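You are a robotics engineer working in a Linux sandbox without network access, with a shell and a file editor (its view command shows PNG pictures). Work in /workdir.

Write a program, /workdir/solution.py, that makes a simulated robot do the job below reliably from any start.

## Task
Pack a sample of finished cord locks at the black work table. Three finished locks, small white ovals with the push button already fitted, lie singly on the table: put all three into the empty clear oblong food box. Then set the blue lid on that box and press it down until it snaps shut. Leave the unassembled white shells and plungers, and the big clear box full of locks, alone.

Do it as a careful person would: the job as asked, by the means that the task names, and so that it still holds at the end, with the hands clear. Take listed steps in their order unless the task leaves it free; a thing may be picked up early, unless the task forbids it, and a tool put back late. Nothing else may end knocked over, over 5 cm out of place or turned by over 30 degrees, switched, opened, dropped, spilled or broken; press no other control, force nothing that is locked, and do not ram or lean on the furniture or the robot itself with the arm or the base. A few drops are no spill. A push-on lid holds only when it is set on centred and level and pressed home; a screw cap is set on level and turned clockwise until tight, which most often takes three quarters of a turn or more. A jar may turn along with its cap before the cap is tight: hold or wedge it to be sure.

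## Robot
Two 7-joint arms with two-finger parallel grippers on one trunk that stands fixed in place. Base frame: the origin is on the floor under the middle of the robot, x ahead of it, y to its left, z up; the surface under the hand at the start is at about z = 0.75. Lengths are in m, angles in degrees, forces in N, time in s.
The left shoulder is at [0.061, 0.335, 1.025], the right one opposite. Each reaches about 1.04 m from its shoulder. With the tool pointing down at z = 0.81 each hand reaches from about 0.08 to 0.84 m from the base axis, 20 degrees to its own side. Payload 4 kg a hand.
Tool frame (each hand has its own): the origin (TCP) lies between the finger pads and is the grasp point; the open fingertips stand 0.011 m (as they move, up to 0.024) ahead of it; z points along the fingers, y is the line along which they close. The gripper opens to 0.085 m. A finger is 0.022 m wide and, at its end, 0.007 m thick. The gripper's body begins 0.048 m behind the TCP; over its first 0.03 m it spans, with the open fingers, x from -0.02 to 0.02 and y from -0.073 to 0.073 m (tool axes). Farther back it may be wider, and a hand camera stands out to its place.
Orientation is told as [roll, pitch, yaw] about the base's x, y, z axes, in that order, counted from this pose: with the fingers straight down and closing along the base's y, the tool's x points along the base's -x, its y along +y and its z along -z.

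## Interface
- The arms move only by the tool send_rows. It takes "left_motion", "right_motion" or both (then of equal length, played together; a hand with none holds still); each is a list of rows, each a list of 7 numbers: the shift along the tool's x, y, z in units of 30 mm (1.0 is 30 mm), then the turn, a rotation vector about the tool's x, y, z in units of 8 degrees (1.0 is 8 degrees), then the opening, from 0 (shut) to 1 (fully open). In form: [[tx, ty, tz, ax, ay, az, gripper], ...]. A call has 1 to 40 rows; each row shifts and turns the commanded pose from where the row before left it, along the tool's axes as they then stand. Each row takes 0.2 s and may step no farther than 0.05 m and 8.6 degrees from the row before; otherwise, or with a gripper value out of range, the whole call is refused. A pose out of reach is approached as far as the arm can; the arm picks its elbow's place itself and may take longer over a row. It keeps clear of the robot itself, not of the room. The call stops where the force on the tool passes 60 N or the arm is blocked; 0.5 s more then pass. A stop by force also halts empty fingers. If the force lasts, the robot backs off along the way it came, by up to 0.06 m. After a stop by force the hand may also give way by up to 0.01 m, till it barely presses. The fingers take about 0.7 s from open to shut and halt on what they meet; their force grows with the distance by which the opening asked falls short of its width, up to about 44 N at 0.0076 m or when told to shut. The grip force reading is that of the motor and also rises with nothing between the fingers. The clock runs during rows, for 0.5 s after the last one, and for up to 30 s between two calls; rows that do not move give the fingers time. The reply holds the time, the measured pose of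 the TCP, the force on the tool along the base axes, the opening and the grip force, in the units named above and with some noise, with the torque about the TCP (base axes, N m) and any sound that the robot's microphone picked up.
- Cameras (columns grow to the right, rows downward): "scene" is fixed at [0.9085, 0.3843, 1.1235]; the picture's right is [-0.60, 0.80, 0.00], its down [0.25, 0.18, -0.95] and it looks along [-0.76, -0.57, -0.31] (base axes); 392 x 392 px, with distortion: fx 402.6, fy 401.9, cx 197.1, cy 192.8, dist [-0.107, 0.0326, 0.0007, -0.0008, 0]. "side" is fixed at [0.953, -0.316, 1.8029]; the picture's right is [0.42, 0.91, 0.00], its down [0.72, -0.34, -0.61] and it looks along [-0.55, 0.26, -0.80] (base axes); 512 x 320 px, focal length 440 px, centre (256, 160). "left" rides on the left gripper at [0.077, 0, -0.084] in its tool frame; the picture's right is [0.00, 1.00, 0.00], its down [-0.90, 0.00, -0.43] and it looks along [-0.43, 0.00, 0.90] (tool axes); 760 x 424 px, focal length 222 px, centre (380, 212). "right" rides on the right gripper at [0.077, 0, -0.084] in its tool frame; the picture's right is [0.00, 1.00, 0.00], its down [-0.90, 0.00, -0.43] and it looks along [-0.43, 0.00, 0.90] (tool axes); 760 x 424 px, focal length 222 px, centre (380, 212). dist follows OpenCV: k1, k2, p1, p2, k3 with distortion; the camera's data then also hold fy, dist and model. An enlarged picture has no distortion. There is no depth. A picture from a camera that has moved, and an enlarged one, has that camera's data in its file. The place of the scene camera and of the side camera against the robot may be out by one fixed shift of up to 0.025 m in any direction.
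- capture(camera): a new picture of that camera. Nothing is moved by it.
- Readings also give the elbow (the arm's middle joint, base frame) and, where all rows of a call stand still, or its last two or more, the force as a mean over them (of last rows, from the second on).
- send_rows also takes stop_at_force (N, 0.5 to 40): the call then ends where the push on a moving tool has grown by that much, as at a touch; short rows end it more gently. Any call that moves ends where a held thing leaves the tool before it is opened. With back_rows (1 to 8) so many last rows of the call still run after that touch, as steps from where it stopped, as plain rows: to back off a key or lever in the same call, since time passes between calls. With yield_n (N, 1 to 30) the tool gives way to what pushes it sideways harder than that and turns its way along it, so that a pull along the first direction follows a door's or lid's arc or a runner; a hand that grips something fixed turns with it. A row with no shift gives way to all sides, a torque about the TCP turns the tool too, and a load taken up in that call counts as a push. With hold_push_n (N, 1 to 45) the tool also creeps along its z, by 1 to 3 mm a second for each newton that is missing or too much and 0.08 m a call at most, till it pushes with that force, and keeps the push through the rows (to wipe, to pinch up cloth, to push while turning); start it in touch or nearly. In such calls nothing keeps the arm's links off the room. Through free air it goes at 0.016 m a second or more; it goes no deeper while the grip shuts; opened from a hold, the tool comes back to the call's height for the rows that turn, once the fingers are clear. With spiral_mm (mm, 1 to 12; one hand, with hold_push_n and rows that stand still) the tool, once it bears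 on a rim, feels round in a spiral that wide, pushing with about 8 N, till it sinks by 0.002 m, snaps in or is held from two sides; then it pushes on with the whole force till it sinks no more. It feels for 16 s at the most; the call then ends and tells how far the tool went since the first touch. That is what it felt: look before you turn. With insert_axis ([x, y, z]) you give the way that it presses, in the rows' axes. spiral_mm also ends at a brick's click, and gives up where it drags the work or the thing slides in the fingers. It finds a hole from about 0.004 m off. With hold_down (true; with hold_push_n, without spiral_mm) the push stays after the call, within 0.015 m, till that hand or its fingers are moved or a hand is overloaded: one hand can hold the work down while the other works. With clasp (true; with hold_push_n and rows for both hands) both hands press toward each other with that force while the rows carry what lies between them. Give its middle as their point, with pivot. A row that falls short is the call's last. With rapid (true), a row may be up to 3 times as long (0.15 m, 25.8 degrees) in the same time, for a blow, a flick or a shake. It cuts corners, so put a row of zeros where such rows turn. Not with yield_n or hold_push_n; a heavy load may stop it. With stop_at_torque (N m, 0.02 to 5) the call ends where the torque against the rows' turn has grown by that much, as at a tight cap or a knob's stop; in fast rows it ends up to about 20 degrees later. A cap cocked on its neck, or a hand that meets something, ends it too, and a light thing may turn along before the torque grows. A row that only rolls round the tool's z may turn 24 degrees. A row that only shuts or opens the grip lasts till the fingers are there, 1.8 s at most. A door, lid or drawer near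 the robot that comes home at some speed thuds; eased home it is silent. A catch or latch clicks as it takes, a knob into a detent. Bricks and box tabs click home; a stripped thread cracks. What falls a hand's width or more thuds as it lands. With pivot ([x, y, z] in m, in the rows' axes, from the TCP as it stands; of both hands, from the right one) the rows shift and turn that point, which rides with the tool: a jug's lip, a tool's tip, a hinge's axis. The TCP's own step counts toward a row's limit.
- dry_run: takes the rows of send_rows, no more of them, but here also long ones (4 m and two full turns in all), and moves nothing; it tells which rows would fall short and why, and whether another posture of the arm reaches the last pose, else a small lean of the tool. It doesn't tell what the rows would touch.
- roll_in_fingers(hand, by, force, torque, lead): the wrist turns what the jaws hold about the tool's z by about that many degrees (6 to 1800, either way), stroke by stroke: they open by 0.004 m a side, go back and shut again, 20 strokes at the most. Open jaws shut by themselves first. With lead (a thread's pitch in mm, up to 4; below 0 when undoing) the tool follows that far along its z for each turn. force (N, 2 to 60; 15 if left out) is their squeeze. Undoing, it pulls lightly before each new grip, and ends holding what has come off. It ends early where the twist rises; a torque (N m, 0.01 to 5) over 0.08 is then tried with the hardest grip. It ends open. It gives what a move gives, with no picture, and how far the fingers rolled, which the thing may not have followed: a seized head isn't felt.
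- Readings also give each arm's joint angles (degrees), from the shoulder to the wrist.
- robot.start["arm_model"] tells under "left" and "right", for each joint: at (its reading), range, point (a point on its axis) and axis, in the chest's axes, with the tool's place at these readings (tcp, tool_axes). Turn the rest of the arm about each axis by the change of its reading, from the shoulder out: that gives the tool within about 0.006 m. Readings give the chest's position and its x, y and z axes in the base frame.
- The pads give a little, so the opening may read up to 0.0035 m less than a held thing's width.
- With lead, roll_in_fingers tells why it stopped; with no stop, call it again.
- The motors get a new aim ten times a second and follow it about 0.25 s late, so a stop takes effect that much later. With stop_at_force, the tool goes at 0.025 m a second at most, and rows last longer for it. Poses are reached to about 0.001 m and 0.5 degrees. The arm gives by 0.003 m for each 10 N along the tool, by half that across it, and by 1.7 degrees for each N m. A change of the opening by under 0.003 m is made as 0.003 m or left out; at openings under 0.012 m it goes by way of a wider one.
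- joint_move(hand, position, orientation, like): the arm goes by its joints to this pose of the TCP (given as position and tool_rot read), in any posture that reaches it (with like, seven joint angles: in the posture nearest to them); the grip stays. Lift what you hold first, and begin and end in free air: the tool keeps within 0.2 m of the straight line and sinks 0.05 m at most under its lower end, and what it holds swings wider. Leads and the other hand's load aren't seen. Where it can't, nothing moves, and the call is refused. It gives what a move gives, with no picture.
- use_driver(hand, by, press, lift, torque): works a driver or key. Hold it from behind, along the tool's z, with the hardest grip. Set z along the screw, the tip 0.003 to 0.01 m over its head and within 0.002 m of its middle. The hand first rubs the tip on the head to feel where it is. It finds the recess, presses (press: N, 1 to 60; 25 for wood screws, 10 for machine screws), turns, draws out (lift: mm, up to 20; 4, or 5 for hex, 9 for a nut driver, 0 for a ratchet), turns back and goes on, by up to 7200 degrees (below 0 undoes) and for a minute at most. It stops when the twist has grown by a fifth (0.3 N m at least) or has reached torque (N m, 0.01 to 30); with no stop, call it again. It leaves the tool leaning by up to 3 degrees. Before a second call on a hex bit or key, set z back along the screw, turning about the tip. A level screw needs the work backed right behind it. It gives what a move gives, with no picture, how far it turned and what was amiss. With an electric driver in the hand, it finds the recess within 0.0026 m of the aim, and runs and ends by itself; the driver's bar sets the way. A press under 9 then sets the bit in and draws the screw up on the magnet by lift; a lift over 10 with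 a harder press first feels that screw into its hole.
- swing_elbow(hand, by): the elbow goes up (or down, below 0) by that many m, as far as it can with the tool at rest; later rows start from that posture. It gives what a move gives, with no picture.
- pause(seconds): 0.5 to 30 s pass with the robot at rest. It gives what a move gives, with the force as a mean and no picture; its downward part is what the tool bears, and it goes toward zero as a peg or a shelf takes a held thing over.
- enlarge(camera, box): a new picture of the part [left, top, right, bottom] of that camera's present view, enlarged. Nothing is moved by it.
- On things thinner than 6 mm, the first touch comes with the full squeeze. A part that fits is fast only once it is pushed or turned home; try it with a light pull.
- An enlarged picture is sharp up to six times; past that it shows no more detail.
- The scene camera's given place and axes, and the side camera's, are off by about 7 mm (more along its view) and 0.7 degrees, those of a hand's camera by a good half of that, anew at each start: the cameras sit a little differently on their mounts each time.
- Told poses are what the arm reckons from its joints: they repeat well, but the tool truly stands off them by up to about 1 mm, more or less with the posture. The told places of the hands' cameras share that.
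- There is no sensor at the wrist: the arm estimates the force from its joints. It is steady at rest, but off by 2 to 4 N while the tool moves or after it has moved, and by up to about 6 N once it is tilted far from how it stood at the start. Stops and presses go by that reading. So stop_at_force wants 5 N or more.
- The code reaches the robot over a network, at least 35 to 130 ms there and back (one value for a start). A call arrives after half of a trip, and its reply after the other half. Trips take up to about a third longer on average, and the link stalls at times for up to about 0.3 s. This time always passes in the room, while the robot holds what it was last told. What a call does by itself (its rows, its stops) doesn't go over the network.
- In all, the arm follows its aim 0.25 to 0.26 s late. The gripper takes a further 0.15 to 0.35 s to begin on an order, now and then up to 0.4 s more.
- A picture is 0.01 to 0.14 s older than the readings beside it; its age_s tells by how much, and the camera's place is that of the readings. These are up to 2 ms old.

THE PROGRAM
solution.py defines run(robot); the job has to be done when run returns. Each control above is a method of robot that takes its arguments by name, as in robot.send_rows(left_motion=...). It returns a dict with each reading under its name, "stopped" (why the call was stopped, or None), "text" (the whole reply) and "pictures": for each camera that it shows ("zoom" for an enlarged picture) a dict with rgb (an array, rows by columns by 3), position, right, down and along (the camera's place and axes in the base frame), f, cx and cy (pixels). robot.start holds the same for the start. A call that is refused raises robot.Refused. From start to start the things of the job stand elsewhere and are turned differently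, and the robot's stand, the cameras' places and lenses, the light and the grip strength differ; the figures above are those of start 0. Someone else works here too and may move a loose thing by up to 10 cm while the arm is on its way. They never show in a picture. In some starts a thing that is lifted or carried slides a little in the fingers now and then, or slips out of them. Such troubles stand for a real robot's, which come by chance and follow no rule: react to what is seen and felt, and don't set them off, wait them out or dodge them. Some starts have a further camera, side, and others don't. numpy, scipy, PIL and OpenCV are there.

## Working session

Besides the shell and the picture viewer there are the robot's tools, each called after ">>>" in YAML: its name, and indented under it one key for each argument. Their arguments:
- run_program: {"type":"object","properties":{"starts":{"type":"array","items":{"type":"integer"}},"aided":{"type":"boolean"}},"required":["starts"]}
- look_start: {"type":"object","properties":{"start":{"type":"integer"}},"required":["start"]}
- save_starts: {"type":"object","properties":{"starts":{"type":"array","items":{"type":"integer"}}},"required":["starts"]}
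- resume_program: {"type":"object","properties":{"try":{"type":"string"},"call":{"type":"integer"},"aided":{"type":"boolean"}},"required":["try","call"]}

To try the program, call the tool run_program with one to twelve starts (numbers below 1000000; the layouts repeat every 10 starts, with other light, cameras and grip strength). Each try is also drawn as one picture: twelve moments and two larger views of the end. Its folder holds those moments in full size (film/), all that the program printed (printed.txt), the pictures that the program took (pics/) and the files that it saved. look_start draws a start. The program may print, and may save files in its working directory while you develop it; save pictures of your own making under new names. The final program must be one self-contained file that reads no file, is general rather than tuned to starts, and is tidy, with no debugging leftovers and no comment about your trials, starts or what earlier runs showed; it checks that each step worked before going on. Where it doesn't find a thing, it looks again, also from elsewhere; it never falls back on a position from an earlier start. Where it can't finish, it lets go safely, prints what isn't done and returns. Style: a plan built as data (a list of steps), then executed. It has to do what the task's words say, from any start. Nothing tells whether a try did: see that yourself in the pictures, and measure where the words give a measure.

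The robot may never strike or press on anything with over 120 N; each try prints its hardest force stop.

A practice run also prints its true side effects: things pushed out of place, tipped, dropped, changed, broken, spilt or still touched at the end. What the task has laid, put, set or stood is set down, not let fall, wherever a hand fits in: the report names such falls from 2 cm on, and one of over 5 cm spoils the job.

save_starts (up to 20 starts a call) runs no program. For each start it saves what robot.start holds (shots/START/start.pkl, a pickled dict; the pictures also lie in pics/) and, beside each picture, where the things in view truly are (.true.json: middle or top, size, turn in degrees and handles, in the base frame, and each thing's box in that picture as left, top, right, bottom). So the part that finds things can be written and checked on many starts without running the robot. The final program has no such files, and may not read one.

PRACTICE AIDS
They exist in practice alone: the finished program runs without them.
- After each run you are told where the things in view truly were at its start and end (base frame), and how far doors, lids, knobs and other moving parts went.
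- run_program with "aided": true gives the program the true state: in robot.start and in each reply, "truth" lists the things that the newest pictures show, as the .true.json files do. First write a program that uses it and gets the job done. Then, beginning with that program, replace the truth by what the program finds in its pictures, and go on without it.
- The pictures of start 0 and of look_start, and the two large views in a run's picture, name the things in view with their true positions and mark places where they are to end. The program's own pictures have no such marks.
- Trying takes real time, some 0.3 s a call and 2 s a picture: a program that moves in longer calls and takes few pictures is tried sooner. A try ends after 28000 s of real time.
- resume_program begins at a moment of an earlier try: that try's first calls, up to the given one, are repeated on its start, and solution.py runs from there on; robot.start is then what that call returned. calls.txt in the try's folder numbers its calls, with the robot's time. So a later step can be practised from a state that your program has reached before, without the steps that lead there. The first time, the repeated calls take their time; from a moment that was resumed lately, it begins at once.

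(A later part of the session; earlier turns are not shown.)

>>> run_program:
  starts: [60,61,63,64,65,66,68,69]
  aided: true

```text
start 60: the program ran to its end; ended at 331 s after 292 calls; force stops 0; side effects: none; picture: runs/040_start60/film.png
truly, at the start (base frame, m): finished cord lock middle [0.58, 0.03, 0.754], turned 90.0 degrees; lidded box middle [0.381, -0.09, 0.78], turned -170.0 degrees; finished cord lock middle [0.44, -0.23, 0.754], turned 90.0 degrees; finished cord lock middle [0.36, -0.21, 0.754], turned 90.0 degrees; cord lock button middle [0.447, -0.23, 0.754], slid to -0.0 (shut 0.0, open 0.004); lid middle [0.46, 0.121, 0.763], turned 90.0 degrees; cord lock button middle [0.587, 0.03, 0.754], slid to -0.0 (shut 0.0, open 0.004); cord lock button middle [0.367, -0.21, 0.754], slid to -0.0 (shut 0.0, open 0.004); bench scale tare button middle [0.584, -0.185, 0.769], slid to -0.0 (shut 0.0, open 0.002); work lamp middle [0.83, 0.011, 0.978], turned 0.0 degrees; spring stock bag middle [0.622, -0.445, 0.761]; parts scoop middle [0.648, -0.262, 0.771], turned -180.0 degrees; bench scale middle [0.67, -0.13, 0.759], turned -90.0 degrees; shell stock bag middle [0.619, -0.551, 0.766]
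truly, at the end (base frame, m): finished cord lock middle [0.402, -0.099, 0.758], turned -167.0 degrees; lidded box middle [0.379, -0.087, 0.78], turned -168.0 degrees; finished cord lock middle [0.363, -0.101, 0.758], turned -147.0 degrees; finished cord lock middle [0.356, -0.072, 0.758], turned 27.0 degrees; spring stock bag middle [0.622, -0.445, 0.761]; shell stock bag middle [0.619, -0.551, 0.766]; cord lock button middle [0.366, -0.106, 0.758], slid to -0.0 (shut 0.0, open 0.004); lid middle [0.46, 0.121, 0.763], turned 90.0 degrees; cord lock button middle [0.401, -0.092, 0.758], slid to -0.0 (shut 0.0, open 0.004); bench scale tare button middle [0.584, -0.185, 0.769], slid to -0.0 (shut 0.0, open 0.002)
truly, parts that move: cord lock button slides from 0 (shut) to 4 (open) mm: -0 at the start, -0 to -0 on the way, -0 at the end; bench scale tare button slides from 0 (shut) to 2 (open) mm: -0 at the start, -0 to -0 on the way, -0 at the end; work lamp switch slides from 0 (shut) to 2 (open) mm: -0 at the start, -0 to -0 on the way, -0 at the end
  DROPPED lock
  Setback: it slipped out of the fingers.
  DROPPED lock
  Setback: it slipped out of the fingers.
  Setback: the place is out of the arm's reach.
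  Setback: the place is out of the arm's reach.
  Setback: the place is out of the arm's reach.
  Setback: the place is out of the arm's reach.
  Setback: the place is out of the arm's reach.
  Setback: the place is out of the arm's reach.
  Setback: the place is out of the arm's reach.
  Setback: the place is out of the arm's reach.
  Setback: the place is out of the arm's reach.
  Setback: the place is out of the arm's reach.
  Setback: the place is out of the arm's reach.
  Setback: the place is out of the arm's reach.
  Setback: the place is out of the arm's reach.
  Setback: the place is out of the arm's reach.
Not done: set the lid on the box; see that the box is still in its place; press the lid shut.

start 61: the program ran to its end; ended at 368 s after 194 calls; force stops 0; side effects: none; picture: runs/040_start61/film.png
truly, at the start (base frame, m): finished cord lock middle [0.58, 0.08, 0.754], turned 90.0 degrees; lidded box middle [0.461, -0.016, 0.78], turned -81.0 degrees; finished cord lock middle [0.44, -0.18, 0.754], turned 90.0 degrees; finished cord lock middle [0.36, -0.16, 0.754], turned 90.0 degrees; lid middle [0.46, 0.17, 0.763], turned 90.0 degrees; cord lock button middle [0.587, 0.08, 0.754], slid to -0.0 (shut 0.0, open 0.004); cord lock button middle [0.447, -0.18, 0.754], slid to -0.0 (shut 0.0, open 0.004); cord lock button middle [0.367, -0.16, 0.754], slid to -0.0 (shut 0.0, open 0.004); bench scale tare button middle [0.584, -0.135, 0.769], slid to -0.0 (shut 0.0, open 0.002); parts scoop middle [0.648, -0.212, 0.771], turned 180.0 degrees; bench scale middle [0.67, -0.08, 0.759], turned -90.0 degrees; work lamp middle [0.83, 0.061, 0.978], turned 0.0 degrees; spring stock bag middle [0.622, -0.395, 0.761]
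truly, at the end (base frame, m): finished cord lock middle [0.441, 0.01, 0.758], turned 102.0 degrees; lidded box middle [0.459, -0.011, 0.78], turned -80.0 degrees; finished cord lock middle [0.476, -0.038, 0.758], turned -57.0 degrees; finished cord lock middle [0.471, 0.011, 0.758], turned -73.0 degrees; spring stock bag middle [0.622, -0.395, 0.761]; shell stock bag middle [0.619, -0.502, 0.766]
truly, parts that move: cord lock button slides from 0 (shut) to 4 (open) mm: -0 at the start, -0 to -0 on the way, -0 at the end; bench scale tare button slides from 0 (shut) to 2 (open) mm: -0 at the start, -0 to -0 on the way, -0 at the end; work lamp switch slides from 0 (shut) to 2 (open) mm: -0 at the start, -0 to -0 on the way, -0 at the end
  DROPPED lock
  Setback: it slipped out of the fingers.
  DROPPED lock
  Setback: it slipped out of the fingers.
  DROPPED lid
  Setback: it slipped out of the fingers.
  Setback: the fingers missed the lid's ridge.
  Setback: the fingers missed the lid's ridge.
  DROPPED lid
  Setback: it slipped out of the fingers.
Done: the locks are in the box and its lid has snapped shut.

start 63: the program ran to its end; ended at 363 s after 181 calls; force stops 0; side effects: lidded box was pushed out of place; picture: runs/040_start63/film.png
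truly, at the start (base frame, m): finished cord lock middle [0.63, 0.08, 0.754], turned 90.0 degrees; lidded box middle [0.541, -0.047, 0.78], turned -95.0 degrees; finished cord lock middle [0.49, -0.18, 0.754], turned 90.0 degrees; finished cord lock middle [0.41, -0.16, 0.754], turned 90.0 degrees; lid middle [0.51, 0.171, 0.763], turned 90.0 degrees; cord lock button middle [0.637, 0.08, 0.754], slid to -0.0 (shut 0.0, open 0.004); cord lock button middle [0.417, -0.16, 0.754], slid to -0.0 (shut 0.0, open 0.004); cord lock button middle [0.497, -0.18, 0.754], slid to -0.0 (shut 0.0, open 0.004); bench scale tare button middle [0.634, -0.135, 0.769], slid to -0.0 (shut 0.0, open 0.002); work lamp middle [0.88, 0.061, 0.978], turned 0.0 degrees; bench scale middle [0.72, -0.08, 0.759], turned -90.0 degrees; parts scoop middle [0.698, -0.212, 0.771], turned -180.0 degrees
truly, at the end (base frame, m): finished cord lock middle [0.478, 0.021, 0.758], turned -95.0 degrees; lidded box middle [0.459, 0.001, 0.78], turned -94.0 degrees; finished cord lock middle [0.439, -0.015, 0.758], turned -93.0 degrees; finished cord lock middle [0.472, -0.019, 0.758], turned -90.0 degrees; spring stock bag middle [0.672, -0.395, 0.761]
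truly, parts that move: cord lock button slides from 0 (shut) to 4 (open) mm: -0 at the start, -0 to -0 on the way, -0 at the end; bench scale tare button slides from 0 (shut) to 2 (open) mm: -0 at the start, -0 to -0 on the way, -0 at the end; work lamp switch slides from 0 (shut) to 2 (open) mm: -0 at the start, -0 to -0 on the way, -0 at the end
  DROPPED lock
  Setback: it slipped out of the fingers.
  DROPPED lock
  Setback: it slipped out of the fingers.
  DROPPED lid
  Setback: it slipped out of the fingers.
  Setback: it slipped out of the fingers.
  DROPPED lid
  Setback: it slipped out of the fingers.
Done: the locks are in the box and its lid has snapped shut.

start 64: the program ran to its end; ended at 289 s after 149 calls; force stops 0; side effects: none; picture: runs/040_start64/film.png
truly, at the start (base frame, m): finished cord lock middle [0.58, 0.08, 0.754], turned 90.0 degrees; lidded box middle [0.423, -0.042, 0.78], turned 165.0 degrees; finished cord lock middle [0.44, -0.18, 0.754], turned 90.0 degrees; finished cord lock middle [0.36, -0.16, 0.754], turned 90.0 degrees; lid middle [0.46, 0.171, 0.763], turned 90.0 degrees; cord lock button middle [0.447, -0.18, 0.754], slid to -0.0 (shut 0.0, open 0.004); cord lock button middle [0.367, -0.16, 0.754], slid to -0.0 (shut 0.0, open 0.004); bench scale tare button middle [0.584, -0.135, 0.769], slid to -0.0 (shut 0.0, open 0.002); cord lock button middle [0.587, 0.08, 0.754], slid to -0.0 (shut 0.0, open 0.004); parts scoop middle [0.648, -0.212, 0.771], turned -180.0 degrees; spring stock bag middle [0.622, -0.395, 0.761]; bench scale middle [0.67, -0.08, 0.759], turned -90.0 degrees
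truly, at the end (base frame, m): finished cord lock middle [0.397, -0.047, 0.758], turned 161.0 degrees; lidded box middle [0.42, -0.04, 0.78], turned 160.0 degrees; finished cord lock middle [0.445, -0.036, 0.758], turned -5.0 degrees; finished cord lock middle [0.409, -0.018, 0.758], turned -1.0 degrees; spring stock bag middle [0.622, -0.395, 0.761]; shell stock bag middle [0.619, -0.501, 0.766]
truly, parts that move: cord lock button slides from 0 (shut) to 4 (open) mm: -0 at the start, -0 to -0 on the way, -0 at the end; bench scale tare button slides from 0 (shut) to 2 (open) mm: -0 at the start, -0 to -0 on the way, -0 at the end; work lamp switch slides from 0 (shut) to 2 (open) mm: -0 at the start, -0 to -0 on the way, -0 at the end
  DROPPED lock
  Setback: it slipped out of the fingers.
  DROPPED lock
  Setback: it slipped out of the fingers.
  DROPPED lid
  Setback: it slipped out of the fingers.
  DROPPED lid
  Setback: it slipped out of the fingers.
Done: the locks are in the box and its lid has snapped shut.

start 65: the program ran to its end; ended at 388 s after 202 calls; force stops 0; side effects: none; picture: runs/040_start65/film.png
truly, at the start (base frame, m): finished cord lock middle [0.63, 0.08, 0.754], turned 90.0 degrees; lidded box middle [0.485, -0.029, 0.78], turned 170.0 degrees; finished cord lock middle [0.49, -0.18, 0.754], turned 90.0 degrees; finished cord lock middle [0.41, -0.16, 0.754], turned 90.0 degrees; lid middle [0.51, 0.17, 0.763], turned 90.0 degrees; cord lock button middle [0.637, 0.08, 0.754], slid to -0.0 (shut 0.0, open 0.004); cord lock button middle [0.417, -0.16, 0.754], slid to -0.0 (shut 0.0, open 0.004); cord lock button middle [0.497, -0.18, 0.754], slid to -0.0 (shut 0.0, open 0.004); bench scale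 tare button middle [0.634, -0.135, 0.769], slid to -0.0 (shut 0.0, open 0.002); bench scale middle [0.72, -0.08, 0.759], turned -90.0 degrees
truly, at the end (base frame, m): finished cord lock middle [0.504, -0.023, 0.758], turned 170.0 degrees; lidded box middle [0.479, -0.035, 0.78], turned 168.0 degrees; finished cord lock middle [0.464, -0.015, 0.758], turned -12.0 degrees; finished cord lock middle [0.474, -0.053, 0.758], turned -131.0 degrees; spring stock bag middle [0.672, -0.395, 0.761]
truly, parts that move: cord lock button slides from 0 (shut) to 4 (open) mm: -0 at the start, -0 to -0 on the way, -0 at the end; bench scale tare button slides from 0 (shut) to 2 (open) mm: -0 at the start, -0 to -0 on the way, -0 at the end; work lamp switch slides from 0 (shut) to 2 (open) mm: -0 at the start, -0 to -0 on the way, -0 at the end
  DROPPED lock
  Setback: it slipped out of the fingers.
  DROPPED lock
  Setback: it slipped out of the fingers.
  Setback: the box does not show clearly.
  DROPPED lid
  Setback: it slipped out of the fingers.
  DROPPED lid
  Setback: it slipped out of the fingers.
  Setback: it slipped out of the fingers.
Done: the locks are in the box and its lid has snapped shut.

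start 66: the program ran to its end; ended at 236 s after 131 calls; force stops 0; side effects: none; picture: runs/040_start66/film.png
truly, at the start (base frame, m): finished cord lock middle [0.63, 0.08, 0.754], turned 90.0 degrees; lidded box middle [0.446, -0.041, 0.78], turned -46.0 degrees; finished cord lock middle [0.49, -0.18, 0.754], turned 90.0 degrees; finished cord lock middle [0.41, -0.16, 0.754], turned 90.0 degrees; lid middle [0.51, 0.171, 0.763], turned 90.0 degrees; cord lock button middle [0.497, -0.18, 0.754], slid to -0.0 (shut 0.0, open 0.004); cord lock button middle [0.417, -0.16, 0.754], slid to -0.0 (shut 0.0, open 0.004); bench scale tare button middle [0.634, -0.135, 0.769], slid to -0.0 (shut 0.0, open 0.002); cord lock button middle [0.637, 0.08, 0.754], slid to -0.0 (shut 0.0, open 0.004); spring stock bag middle [0.672, -0.395, 0.761]; parts scoop middle [0.698, -0.212, 0.771], turned -180.0 degrees; shell stock bag middle [0.669, -0.501, 0.766]
truly, at the end (base frame, m): finished cord lock middle [0.423, -0.039, 0.758], turned 134.0 degrees; lidded box middle [0.447, -0.042, 0.78], turned -46.0 degrees; finished cord lock middle [0.472, -0.081, 0.758], turned -54.0 degrees; finished cord lock middle [0.455, -0.026, 0.758], turned 114.0 degrees; spring stock bag middle [0.672, -0.395, 0.761]
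truly, parts that move: cord lock button slides from 0 (shut) to 4 (open) mm: -0 at the start, -0 to -0 on the way, -0 at the end; bench scale tare button slides from 0 (shut) to 2 (open) mm: -0 at the start, -0 to -0 on the way, -0 at the end; work lamp switch slides from 0 (shut) to 2 (open) mm: -0 at the start, -0 to -0 on the way, -0 at the end
  DROPPED lock
  Setback: it slipped out of the fingers.
  DROPPED lock
  Setback: it slipped out of the fingers.
  DROPPED lid
  Setback: it slipped out of the fingers.
  DROPPED lid
  Setback: it slipped out of the fingers.
  Setback: the fingers missed the lid's ridge.
Done: the locks are in the box and its lid has snapped shut.

start 68: the program ran to its end; ended at 365 s after 191 calls; force stops 0; side effects: none; picture: runs/040_start68/film.png
truly, at the start (base frame, m): finished cord lock middle [0.63, 0.08, 0.754], turned 90.0 degrees; lidded box middle [0.508, -0.061, 0.78], turned 166.0 degrees; finished cord lock middle [0.49, -0.18, 0.754], turned 90.0 degrees; finished cord lock middle [0.41, -0.16, 0.754], turned 90.0 degrees; cord lock button middle [0.497, -0.18, 0.754], slid to -0.0 (shut 0.0, open 0.004); cord lock button middle [0.417, -0.16, 0.754], slid to -0.0 (shut 0.0, open 0.004); bench scale tare button middle [0.634, -0.135, 0.769], slid to -0.0 (shut 0.0, open 0.002); parts scoop middle [0.698, -0.212, 0.771], turned -180.0 degrees; lid middle [0.51, 0.171, 0.763], turned 90.0 degrees; spring stock bag middle [0.672, -0.395, 0.761]; bench scale middle [0.72, -0.08, 0.759], turned -90.0 degrees; cord lock button middle [0.637, 0.08, 0.754], slid to -0.0 (shut 0.0, open 0.004); shell stock bag middle [0.669, -0.501, 0.766]
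truly, at the end (base frame, m): finished cord lock middle [0.482, -0.049, 0.758], turned 169.0 degrees; lidded box middle [0.499, -0.066, 0.78], turned 167.0 degrees; finished cord lock middle [0.497, -0.072, 0.758], turned -56.0 degrees; finished cord lock middle [0.524, -0.058, 0.758], turned -10.0 degrees; spring stock bag middle [0.672, -0.395, 0.761]
truly, parts that move: cord lock button slides from 0 (shut) to 4 (open) mm: -0 at the start, -0 to -0 on the way, -0 at the end; bench scale tare button slides from 0 (shut) to 2 (open) mm: -0 at the start, -0 to -0 on the way, -0 at the end; work lamp switch slides from 0 (shut) to 2 (open) mm: -0 at the start, -0 to -0 on the way, -0 at the end
  DROPPED lock
  Setback: it slipped out of the fingers.
  DROPPED lock
  Setback: it slipped out of the fingers.
  Setback: it slipped out of the fingers.
  DROPPED lid
  Setback: it slipped out of the fingers.
  DROPPED lid
  Setback: it slipped out of the fingers.
  Setback: it slipped out of the fingers.
Done: the locks are in the box and its lid has snapped shut.

start 69: the program ran to its end; ended at 389 s after 187 calls; force stops 0; side effects: none; picture: runs/040_start69/film.png
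truly, at the start (base frame, m): finished cord lock middle [0.58, 0.13, 0.754], turned 90.0 degrees; lidded box middle [0.334, 0.009, 0.78], turned 25.0 degrees; finished cord lock middle [0.44, -0.13, 0.754], turned 90.0 degrees; finished cord lock middle [0.36, -0.11, 0.754], turned 90.0 degrees; lid middle [0.46, 0.221, 0.763], turned 90.0 degrees; cord lock button middle [0.587, 0.13, 0.754], slid to -0.0 (shut 0.0, open 0.004); cord lock button middle [0.447, -0.13, 0.754], slid to -0.0 (shut 0.0, open 0.004); cord lock button middle [0.367, -0.11, 0.754], slid to -0.0 (shut 0.0, open 0.004); bench scale tare button middle [0.584, -0.085, 0.769], slid to -0.0 (shut 0.0, open 0.002); parts scoop middle [0.648, -0.162, 0.771], turned -180.0 degrees; work lamp middle [0.83, 0.111, 0.978], turned 0.0 degrees; spring stock bag middle [0.622, -0.345, 0.761]; bench scale middle [0.67, -0.03, 0.759], turned -90.0 degrees
truly, at the end (base frame, m): finished cord lock middle [0.413, -0.038, 0.758], turned -177.0 degrees; lidded box middle [0.425, -0.019, 0.78], turned 25.0 degrees; finished cord lock middle [0.449, -0.023, 0.758], turned 26.0 degrees; finished cord lock middle [0.436, 0.005, 0.758], turned -173.0 degrees; shell stock bag middle [0.619, -0.451, 0.766]; spring stock bag middle [0.622, -0.345, 0.761]; scorched reject shell middle [0.565, -0.62, 0.754], turned 125.0 degrees; plastic tub middle [0.655, -0.55, 0.793], turned 90.0 degrees
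truly, parts that move: cord lock button slides from 0 (shut) to 4 (open) mm: -0 at the start, -0 to 0.6 on the way, -0 at the end; bench scale tare button slides from 0 (shut) to 2 (open) mm: -0 at the start, -0 to -0 on the way, -0 at the end; work lamp switch slides from 0 (shut) to 2 (open) mm: -0 at the start, -0 to -0 on the way, -0 at the end
  DROPPED lock
  Setback: it slipped out of the fingers.
  Setback: the fingers missed the lock.
  DROPPED lock
  Setback: it slipped out of the fingers.
  DROPPED lid
  Setback: it slipped out of the fingers.
  DROPPED lid
  Setback: it slipped out of the fingers.
Done: the locks are in the box and its lid has snapped shut.
```

```bash
cd /workdir && awk '/Step: set the lid/{p=1} p' runs/040_start60/trace.txt | head -42 | cut -c1-200; echo ...; awk '/Step: put lock 3/{p=1} /Step: set the lid/{p=0} p' runs/040_start60/trace.txt | grep "^    t" | cut -c1-100 | tail -24
```

```text
Step: set the lid on the box.
    t178.2 r n10 [0.3984, -0.1369, 1.0059] [0.3, -0.2, -20.1] F [1.3, 0.3, -0.5] w 0.0852   
    t180.1 r n12 [0.4624, -0.0351, 0.9575] [-0.1, 0.0, -56.2] F [1.2, 1.0, -1.0] w 0.0852   
    t180.9 r n7 [0.4621, -0.0351, 0.9577] [0.2, 0.4, -56.6] F [0.9, 0.4, -0.9] w 0.0852   
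     fit lid 2 0.00
     fit lid 2 0.00
     fit lid 2 0.00
     fit lid 2 0.00
     fit lid 2 0.00
    t183.8 r n10 [0.5019, -0.1487, 1.0065] [0.4, 0.1, -110.1] F [2.1, 0.9, -2.1] w 0.0852   
    t186.6 r n11 [0.3943, -0.3996, 1.006] [-0.2, 0.0, -49.9] F [-0.3, 0.4, -1.4] w 0.0852   
    t189.7 r n12 [0.2747, -0.065, 1.0057] [0.0, 0.0, -120.0] F [3.3, 0.9, -1.2] w 0.0852   
    t192.8 r n12 [0.4488, -0.292, 1.0057] [0.1, -0.1, 170.0] F [3.1, -0.1, -2.0] w 0.0852   
    t196.1 r n16 [0.506, -0.0404, 0.9334] [-0.1, 0.5, -111.6] F [-0.6, -1.2, -2.4] w 0.0852   
    t197.0 r n6 [0.4969, -0.0369, 0.9319] [-0.2, 0.9, -110.1] F [1.5, 0.1, -1.7] w 0.0852   
     fit lid 2 0.96
   lid [0.4595 0.1193 0.7538] yaw -90.1 roll -3.2 pitch -3.3 [('lidded b', [0.379, -0.087, 0.78], -168.0, 0), ('lid', [0.46, 0.121, 0.763], 90.0, 3)]
    t198.8 r n24 [0.497, -0.0352, 0.9318] [-0.3, 1.0, -112.1] F [1.8, -1.1, -1.1] w 0.026   
    t199.6 r n24 [0.497, -0.0351, 0.9309] [0.2, 1.2, -113.6] F [1.2, 0.9, -1.0] w 0.026   
  Setback: the place is out of the arm's reach.
    t201.2 r n3 [0.497, -0.0352, 0.931] [0.2, 1.2, -113.6] F [1.4, 1.1, -1.3] w 0.038   
   grip 0.038 -> 0.038 0.1 [1.4, 1.1, -1.3]
    t202.5 r n6 [0.4986, -0.0343, 0.9311] [0.0, 1.6, -113.6] F [0.6, 2.2, -3.1] w 0.0852   
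    t203.4 r n6 [0.4976, -0.0342, 0.9311] [0.0, 1.6, -113.6] F [0.8, 2.2, -3.4] w 0.0852   
     fit lid 2 0.97
   lid [0.4596 0.1193 0.755 ] yaw -89.9 roll -0.5 pitch -3.4 [('lidded b', [0.379, -0.087, 0.78], -168.0, 0), ('lid', [0.46, 0.121, 0.763], 90.0, 3)]
    t204.3 r n6 [0.4985, -0.0332, 0.9312] [0.0, 1.6, -113.6] F [1.5, 1.7, -2.9] w 0.0852   
    t205.2 r n6 [0.4987, -0.0322, 0.9313] [0.0, 1.6, -113.6] F [2.1, 1.5, -2.6] w 0.0852   
     fit lid 2 0.96
   lid [0.4596 0.1194 0.7551] yaw -89.9 roll -0.6 pitch -3.4 [('lidded b', [0.379, -0.087, 0.78], -168.0, 0), ('lid', [0.46, 0.121, 0.763], 90.0, 3)]
    t206.6 r n23 [0.4988, -0.0321, 0.9305] [0.0, 1.6, -114.5] F [0.4, 2.0, -1.9] w 0.0264   
    t207.4 r n23 [0.4997, -0.0323, 0.9304] [-0.2, 2.0, -115.5] F [-0.5, 1.3, -1.6] w 0.0264   
  Setback: the place is out of the arm's reach.
    t208.9 r n3 [0.4996, -0.0322, 0.9304] [-0.2, 2.0, -115.5] F [-0.5, 1.4, -1.5] w 0.0384   
   grip 0.038 -> 0.0384 0.2 [-0.5, 1.4, -1.5]
    t210.3 r n6 [0.5004, -0.0316, 0.9304] [-0.2, 2.0, -115.5] F [0.3, 2.5, -0.6] w 0.0848   
    t211.2 r n6 [0.4993, -0.0304, 0.9307] [-0.2, 2.0, -115.5] F [0.7, 1.9, -0.4] w 0.0848   
     fit lid 2 0.97
   lid [0.4596 0.1193 0.7551] yaw -89.9 roll -0.7 pitch -3.6 [('lidded b', [0.379, -0.087, 0.78], -168.0, 0), ('lid', [0.46, 0.121, 0.763], 90.0, 3)]
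    t212.1 r n6 [0.5013, -0.0304, 0.9302] [0.1, 2.2, -115.2] F [0.4, 1.0, -1.1] w 0.0848   
    t212.9 r n6 [0.5001, -0.0301, 0.9305] [0.1, 2.2, -115.2] F [1.7, 0.4, -0.5] w 0.0848   
     fit lid 2 0.99
...
    t137.4 l n12 [0.4586, -0.1227, 1.0047] [0.1, 0.0, 30.2] F [-2.0, 1.4, -1.2] w 0.0852   
    t144.0 l n16 [0.3305, 0.4211, 1.05] [-0.1, 0.0, 44.9] F [-1.4, 1.8, -0.2] w 0.0852   
    t146.6 r n10 [0.4298, -0.1762, 0.8807] [0.0, 0.0, -25.3] F [0.9, -1.5, -1.2] w 0.0237   
    t149.7 r n8 [0.3867, -0.1671, 0.8709] [0.1, 0.1, -68.0] F [1.4, 2.1, -1.2] w 0.0368   
    t155.4 r n26 [0.3871, -0.1677, 0.7736] [0.1, 0.1, -67.9] F [0.4, 2.4, -1.3] w 0.0368 {'stop_at_f
    t158.0 r n10 [0.3824, -0.1552, 0.7736] [0.1, 0.1, -67.9] F [0.9, 0.9, -1.8] w 0.0368 {'stop_at_f
    t159.6 r n3 [0.3824, -0.1554, 0.774] [-0.1, -0.2, -68.0] F [0.3, 0.3, -0.5] w 0.0231   
    t161.6 r n7 [0.3864, -0.1669, 0.8691] [-0.1, -0.2, -67.9] F [-0.4, 1.2, -2.3] w 0.0231   
    t163.0 r n4 [0.3663, -0.1081, 0.8714] [-6.2, 0.1, -80.7] F [0.8, -0.8, -1.5] w 0.0231   
    t164.3 r n3 [0.3642, -0.1054, 0.85] [-5.7, 0.1, -78.4] F [1.8, 2.0, -1.1] w 0.0231   
    t168.8 r n21 [0.3638, -0.105, 0.7795] [-6.3, 0.2, -77.9] F [-0.4, 0.6, 1.2] w 0.0231 {'stop_at_f
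    t170.4 r n3 [0.3638, -0.105, 0.7795] [-6.3, 0.2, -77.9] F [0.4, 0.5, 0.8] w 0.0312   
    t172.2 r n6 [0.3638, -0.1057, 0.8695] [-6.3, 0.2, -77.9] F [1.2, -0.2, 0.4] w 0.0312   
    t173.5 r n4 [0.3886, -0.1377, 0.927] [0.0, -0.2, -77.9] F [0.2, 1.0, -0.6] w 0.0312   
```

```bash
cd /workdir && grep "^   box\|^   lid\|Setback\|Step\|DROP\|calib" runs/040_start63/trace.txt | sed 's/roll -*0.0 pitch -*0.0//' | cut -c1-190
```

```text
Step: find the food box.
   calib right [1.8121 2.6871 0.9609] [ 0.2077  0.6559 -0.2331] box [ 0.5409 -0.0478  0.8115] yaw 84.7  [('lidded b', [0.541, -0.047, 0.78], -95.0, 0)]
   box [ 0.5408 -0.048   0.8113] yaw 84.7  [('lidded b', [0.541, -0.047, 0.78], -95.0, 0)]
Step: put lock 1 of 3 into the box.
  DROPPED lock
  Setback: it slipped out of the fingers.
   box [ 0.5412 -0.0478  0.8113] yaw 84.7  [('lidded b', [0.541, -0.047, 0.78], -95.0, 0)]
   box [ 0.5406 -0.0481  0.8112] yaw 84.8  [('lidded b', [0.541, -0.047, 0.78], -95.0, 0)]
   box [ 0.5403 -0.0479  0.8111] yaw 84.7  [('lidded b', [0.541, -0.047, 0.78], -95.0, 0)]
  DROPPED lock
  Setback: it slipped out of the fingers.
   calib left [ 2.2045 -1.4423 -0.9342] [-0.2433 -0.1849 -0.1431] box [ 0.4513 -0.0056  0.8109] yaw 85.8  [('lidded b', [0.451, -0.005, 0.78], -94.0, 0)]
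   box [ 0.4513 -0.0057  0.811 ] yaw 85.7  [('lidded b', [0.451, -0.005, 0.78], -94.0, 0)]
Step: put lock 2 of 3 into the box.
   box [ 0.4517 -0.0055  0.811 ] yaw 85.6  [('lidded b', [0.451, -0.005, 0.78], -94.0, 0)]
   box [ 0.4513 -0.006   0.8109] yaw 85.7  [('lidded b', [0.451, -0.005, 0.78], -94.0, 0)]
Step: put lock 3 of 3 into the box.
   box [ 0.451  -0.0061  0.8109] yaw 85.8  [('lidded b', [0.451, -0.005, 0.78], -94.0, 0)]
   box [ 0.4513 -0.0057  0.8111] yaw 85.8  [('lidded b', [0.452, -0.005, 0.78], -94.0, 0)]
Step: set the lid on the box.
   lid [0.51   0.1696 0.7554] yaw -90.0 roll 0.3 pitch -3.5 [('lidded b', [0.452, -0.005, 0.78], -94.0, 0), ('lid', [0.51, 0.171, 0.763], 90.0, 3)]
   box [ 0.4514 -0.0054  0.811 ] yaw 85.7  [('lidded b', [0.452, -0.005, 0.78], -94.0, 0)]
  DROPPED lid
  Setback: it slipped out of the fingers.
   lid [ 0.4537 -0.011   0.8103] yaw -94.4 roll -6.5 pitch 5.4 [('lidded b', [0.452, -0.005, 0.78], -94.0, 0), ('lid', [0.455, -0.011, 0.818], 85.0, 9)]
   lid [ 0.4539 -0.011   0.8104] yaw -94.4 roll -6.5 pitch 5.4 [('lidded b', [0.452, -0.005, 0.78], -94.0, 0), ('lid', [0.455, -0.011, 0.818], 85.0, 9)]
  Setback: it slipped out of the fingers.
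   lid [ 0.4433 -0.0151  0.8102] yaw -97.2 roll 7.5 pitch 5.9 [('lidded b', [0.451, -0.005, 0.78], -94.0, 0), ('lid', [0.442, -0.015, 0.818], 83.0, 10)]
   lid [ 0.4434 -0.0153  0.8102] yaw -97.2 roll 7.5 pitch 5.9 [('lidded b', [0.451, -0.005, 0.78], -94.0, 0), ('lid', [0.442, -0.015, 0.818], 83.0, 10)]
  DROPPED lid
  Setback: it slipped out of the fingers.
   lid [0.4447 0.0143 0.8115] yaw -94.0 roll 7.1 pitch -8.7 [('lidded b', [0.451, -0.004, 0.78], -94.0, 0), ('lid', [0.444, 0.016, 0.819], 85.0, 11)]
   lid [0.445  0.0144 0.812 ] yaw -94.0 roll 7.5 pitch -8.8 [('lidded b', [0.451, -0.004, 0.78], -94.0, 0), ('lid', [0.444, 0.016, 0.819], 85.0, 11)]
   box [ 0.4511 -0.0051  0.811 ] yaw 85.8  [('lidded b', [0.451, -0.004, 0.78], -94.0, 0)]
   lid [0.4578 0.0019 0.8027] yaw -94.2 roll -0.1 pitch -0.1 [('lidded b', [0.458, 0.003, 0.78], -94.0, 0), ('lid', [0.458, 0.002, 0.811], 86.0, 0)]
Step: see that the box is still in its place.
Step: press the lid shut.
   lid [0.4595 0.0004 0.8012] yaw -94.1 roll 0.3 pitch 0.0 [('lidded b', [0.459, 0.001, 0.78], -94.0, 0), ('lid', [0.459, 0.001, 0.809], 86.0, 0)]
```

```bash
cd /workdir && awk '/Step: put lock 1/{p=1} /Step: put lock 2/{p=0} p' runs/040_start63/trace.txt | grep -v "     fit" | cut -c1-230
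```

```text
Step: put lock 1 of 3 into the box.
    t29.9 r n8 [0.3986, -0.1373, 1.0057] [-0.1, 0.1, -20.0] F [-0.9, 0.1, -0.5] w 0.0853   
    t34.6 r n6 [0.4578, -0.1819, 0.8808] [0.1, -0.1, -24.7] F [-1.1, -1.0, -1.5] w 0.0853   
   lock [ 0.41   -0.161   0.7543] yaw 0.0 roll 0.0 pitch 0.0 grasp yaw 0 entry [0.     0.     0.0201] [('finished', [0.63, 0.08, 0.754], 90.0, 90), ('finished', [0.49, -0.18, 0.754], 90.0, 90), ('finished', [0.41, -0.16, 0.754], 9
    t37.4 r n6 [0.4101, -0.1612, 0.8712] [0.1, -0.2, -0.1] F [0.5, -0.2, -0.3] w 0.0368   
    t43.2 r n26 [0.4101, -0.1613, 0.7743] [0.0, -0.2, -0.2] F [-0.9, -1.5, -0.8] w 0.0368 {'stop_at_force': 6.0}  
   felt 0.3 mm short t 43.2 [ 0.4101 -0.1613  0.7743] [-0.9, -1.5, -0.8]
    t44.8 r n3 [0.41, -0.1611, 0.7741] [0.2, 0.3, -0.1] F [-0.9, 0.6, 0.8] w 0.0241   
   grip 0.012 -> 0.0241 43.7 [-0.9, 0.6, 0.8]
    t46.8 r n7 [0.41, -0.1603, 0.8705] [-0.2, -0.1, -0.1] F [-0.6, -1.1, -0.4] w 0.0241   
    t48.2 r n4 [0.5252, -0.0847, 0.8703] [-5.0, 0.1, -4.2] F [-0.9, -0.5, -0.4] w 0.0365   
  DROPPED lock
    t50.0 r n3 [0.5249, -0.0845, 0.8712] [-5.0, 0.1, -4.2] F [-1.7, -0.2, -1.0] w 0.0116   
  Setback: it slipped out of the fingers.
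    t51.6 r n3 [0.5249, -0.0846, 0.8712] [-5.0, 0.1, -4.2] F [-1.7, -0.2, -1.0] w 0.0235   
   grip 0.024 -> 0.0235 0.1 [-1.7, -0.2, -1.0]
    t57.6 r n27 [0.4893, -0.0452, 0.9276] [-0.3, 0.1, 176.0] F [-0.1, -0.8, -1.2] w 0.0235   
   box [ 0.5412 -0.0478  0.8113] yaw 84.7 roll -0.0 pitch -0.0 [('lidded b', [0.541, -0.047, 0.78], -95.0, 0)]
   packed [] [('finished', [0.63, 0.08, 0.754], 90.0, 90), ('finished', [0.49, -0.18, 0.754], 90.0, 90), ('finished', [0.406, -0.132, 0.754], 134.0, 90)]
    t63.2 r n14 [0.5374, -0.0989, 0.9272] [-0.1, -0.1, -94.5] F [-1.4, -0.5, -0.1] w 0.0235   
   box [ 0.5406 -0.0481  0.8112] yaw 84.8 roll -0.0 pitch -0.0 [('lidded b', [0.541, -0.047, 0.78], -95.0, 0)]
   packed [] [('finished', [0.63, 0.08, 0.754], 90.0, 90), ('finished', [0.49, -0.18, 0.754], 90.0, 90), ('finished', [0.406, -0.132, 0.754], 134.0, 90)]
    t68.3 r n12 [0.5388, -0.2037, 0.8809] [0.2, -0.3, -24.9] F [-1.6, -0.5, -1.1] w 0.0235   
   lock [ 0.4898 -0.1808  0.7543] yaw 0.0 roll 0.0 pitch 0.0 grasp yaw 0 entry [0.   0.   0.02] [('finished', [0.63, 0.08, 0.754], 90.0, 90), ('finished', [0.49, -0.18, 0.754], 90.0, 90), ('finished', [0.406, -0.132, 0.754], 134.0
    t71.2 r n6 [0.4895, -0.1815, 0.8706] [-0.2, 0.2, 0.0] F [-0.2, -1.3, -0.5] w 0.0377   
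    t77.0 r n26 [0.4897, -0.1808, 0.7755] [-0.2, 0.2, 0.0] F [-1.0, 0.4, 0.5] w 0.0377 {'stop_at_force': 6.0}  
   felt 1.2 mm short t 77.0 [ 0.4897 -0.1808  0.7755] [-1.0, 0.4, 0.5]
    t78.6 r n3 [0.4897, -0.1808, 0.7757] [-0.2, 0.2, 0.0] F [-1.0, 0.3, 1.0] w 0.0241   
   grip 0.012 -> 0.0241 43.6 [-1.0, 0.3, 1.0]
    t80.6 r n7 [0.4889, -0.1814, 0.8698] [0.3, 0.0, 0.1] F [-1.2, -0.5, -1.7] w 0.0241   
    t82.4 r n6 [0.5538, -0.0652, 0.8711] [-6.3, -0.1, -5.4] F [-0.9, 0.8, -0.4] w 0.0241   
   box [ 0.5403 -0.0479  0.8111] yaw 84.7 roll -0.0 pitch -0.0 [('lidded b', [0.541, -0.047, 0.78], -95.0, 0)]
    t83.7 r n3 [0.5534, -0.0662, 0.8505] [-5.8, -0.1, -5.5] F [-0.6, -0.6, -1.8] w 0.0365   
  DROPPED lock
    t85.5 r n3 [0.5533, -0.0662, 0.8505] [-5.8, -0.1, -5.0] F [-0.4, -0.5, -1.8] w 0.0116   
  Setback: it slipped out of the fingers.
    t87.1 r n3 [0.5533, -0.0662, 0.8505] [-5.8, -0.1, -5.0] F [-0.5, -0.6, -1.8] w 0.0235   
   grip 0.024 -> 0.0235 0.0 [-0.5, -0.6, -1.8]
    t88.3 r n3 [0.5533, -0.0665, 0.8704] [-5.8, -0.1, -5.0] F [-0.3, 0.7, 0.6] w 0.0235   
    t94.3 r n27 [0.489, -0.043, 0.927] [0.2, -0.1, 174.8] F [-1.6, 0.3, -1.9] w 0.0235   
    t97.1 r n4 [0.4888, -0.043, 0.9981] [0.1, 0.0, 174.8] F [-0.8, -0.9, -0.3] w 0.0235   
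    t100.5 r n6 [0.5965, -0.08, 0.9268] [0.2, -0.1, 174.8] F [-0.7, -2.2, 0.0] w 0.0235   
    t103.3 r n4 [0.5958, -0.0797, 0.9969] [0.1, 0.0, 174.8] F [-0.7, -0.9, -0.9] w 0.0235   
    t109.8 r n21 [0.3314, -0.4216, 1.0495] [0.2, 0.2, -44.8] F [-1.3, -1.1, 0.1] w 0.0235   
    t114.0 l n18 [0.6491, 0.0018, 1.0105] [-0.2, -0.1, 32.0] F [1.8, 0.2, -0.7] w 0.0853   
    t121.2 l n14 [0.6215, -0.0395, 1.0054] [0.0, -0.1, 119.9] F [0.8, 0.8, -0.3] w 0.0853   
    t128.2 l n12 [0.4027, -0.0144, 0.9765] [0.0, 0.2, -169.8] F [0.0, -0.4, 0.5] w 0.0853   
    t132.2 l n15 [0.4754, 0.0507, 0.9317] [-22.0, 0.2, 99.8] F [0.9, 0.7, -1.1] w 0.0853   
    t134.7 l n8 [0.413, 0.04, 0.9333] [22.2, 0.0, 100.0] F [-1.2, 1.0, 0.8] w 0.0853   
    t138.4 l n14 [0.5023, 0.0139, 0.976] [0.2, 0.0, 19.8] F [2.1, 1.2, -1.1] w 0.0853   
   calib left [ 2.2045 -1.4423 -0.9342] [-0.2433 -0.1849 -0.1431] box [ 0.4513 -0.0056  0.8109] yaw 85.8 roll -0.0 pitch -0.0 [('lidded b', [0.451, -0.005, 0.78], -94.0, 0)]
    t144.0 l n23 [0.3999, -0.0026, 0.9256] [0.0, 0.1, 174.9] F [1.8, -0.5, -2.1] w 0.0853   
   box [ 0.4513 -0.0057  0.811 ] yaw 85.7 roll -0.0 pitch -0.0 [('lidded b', [0.451, -0.005, 0.78], -94.0, 0)]
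   packed [[-0.017, 0.019, -0.053]] [('finished', [0.63, 0.08, 0.754], 90.0, 90), ('finished', [0.431, -0.02, 0.758], -93.0, 90), ('finished', [0.406, -0.132, 0.754], 134.0, 90)]
```

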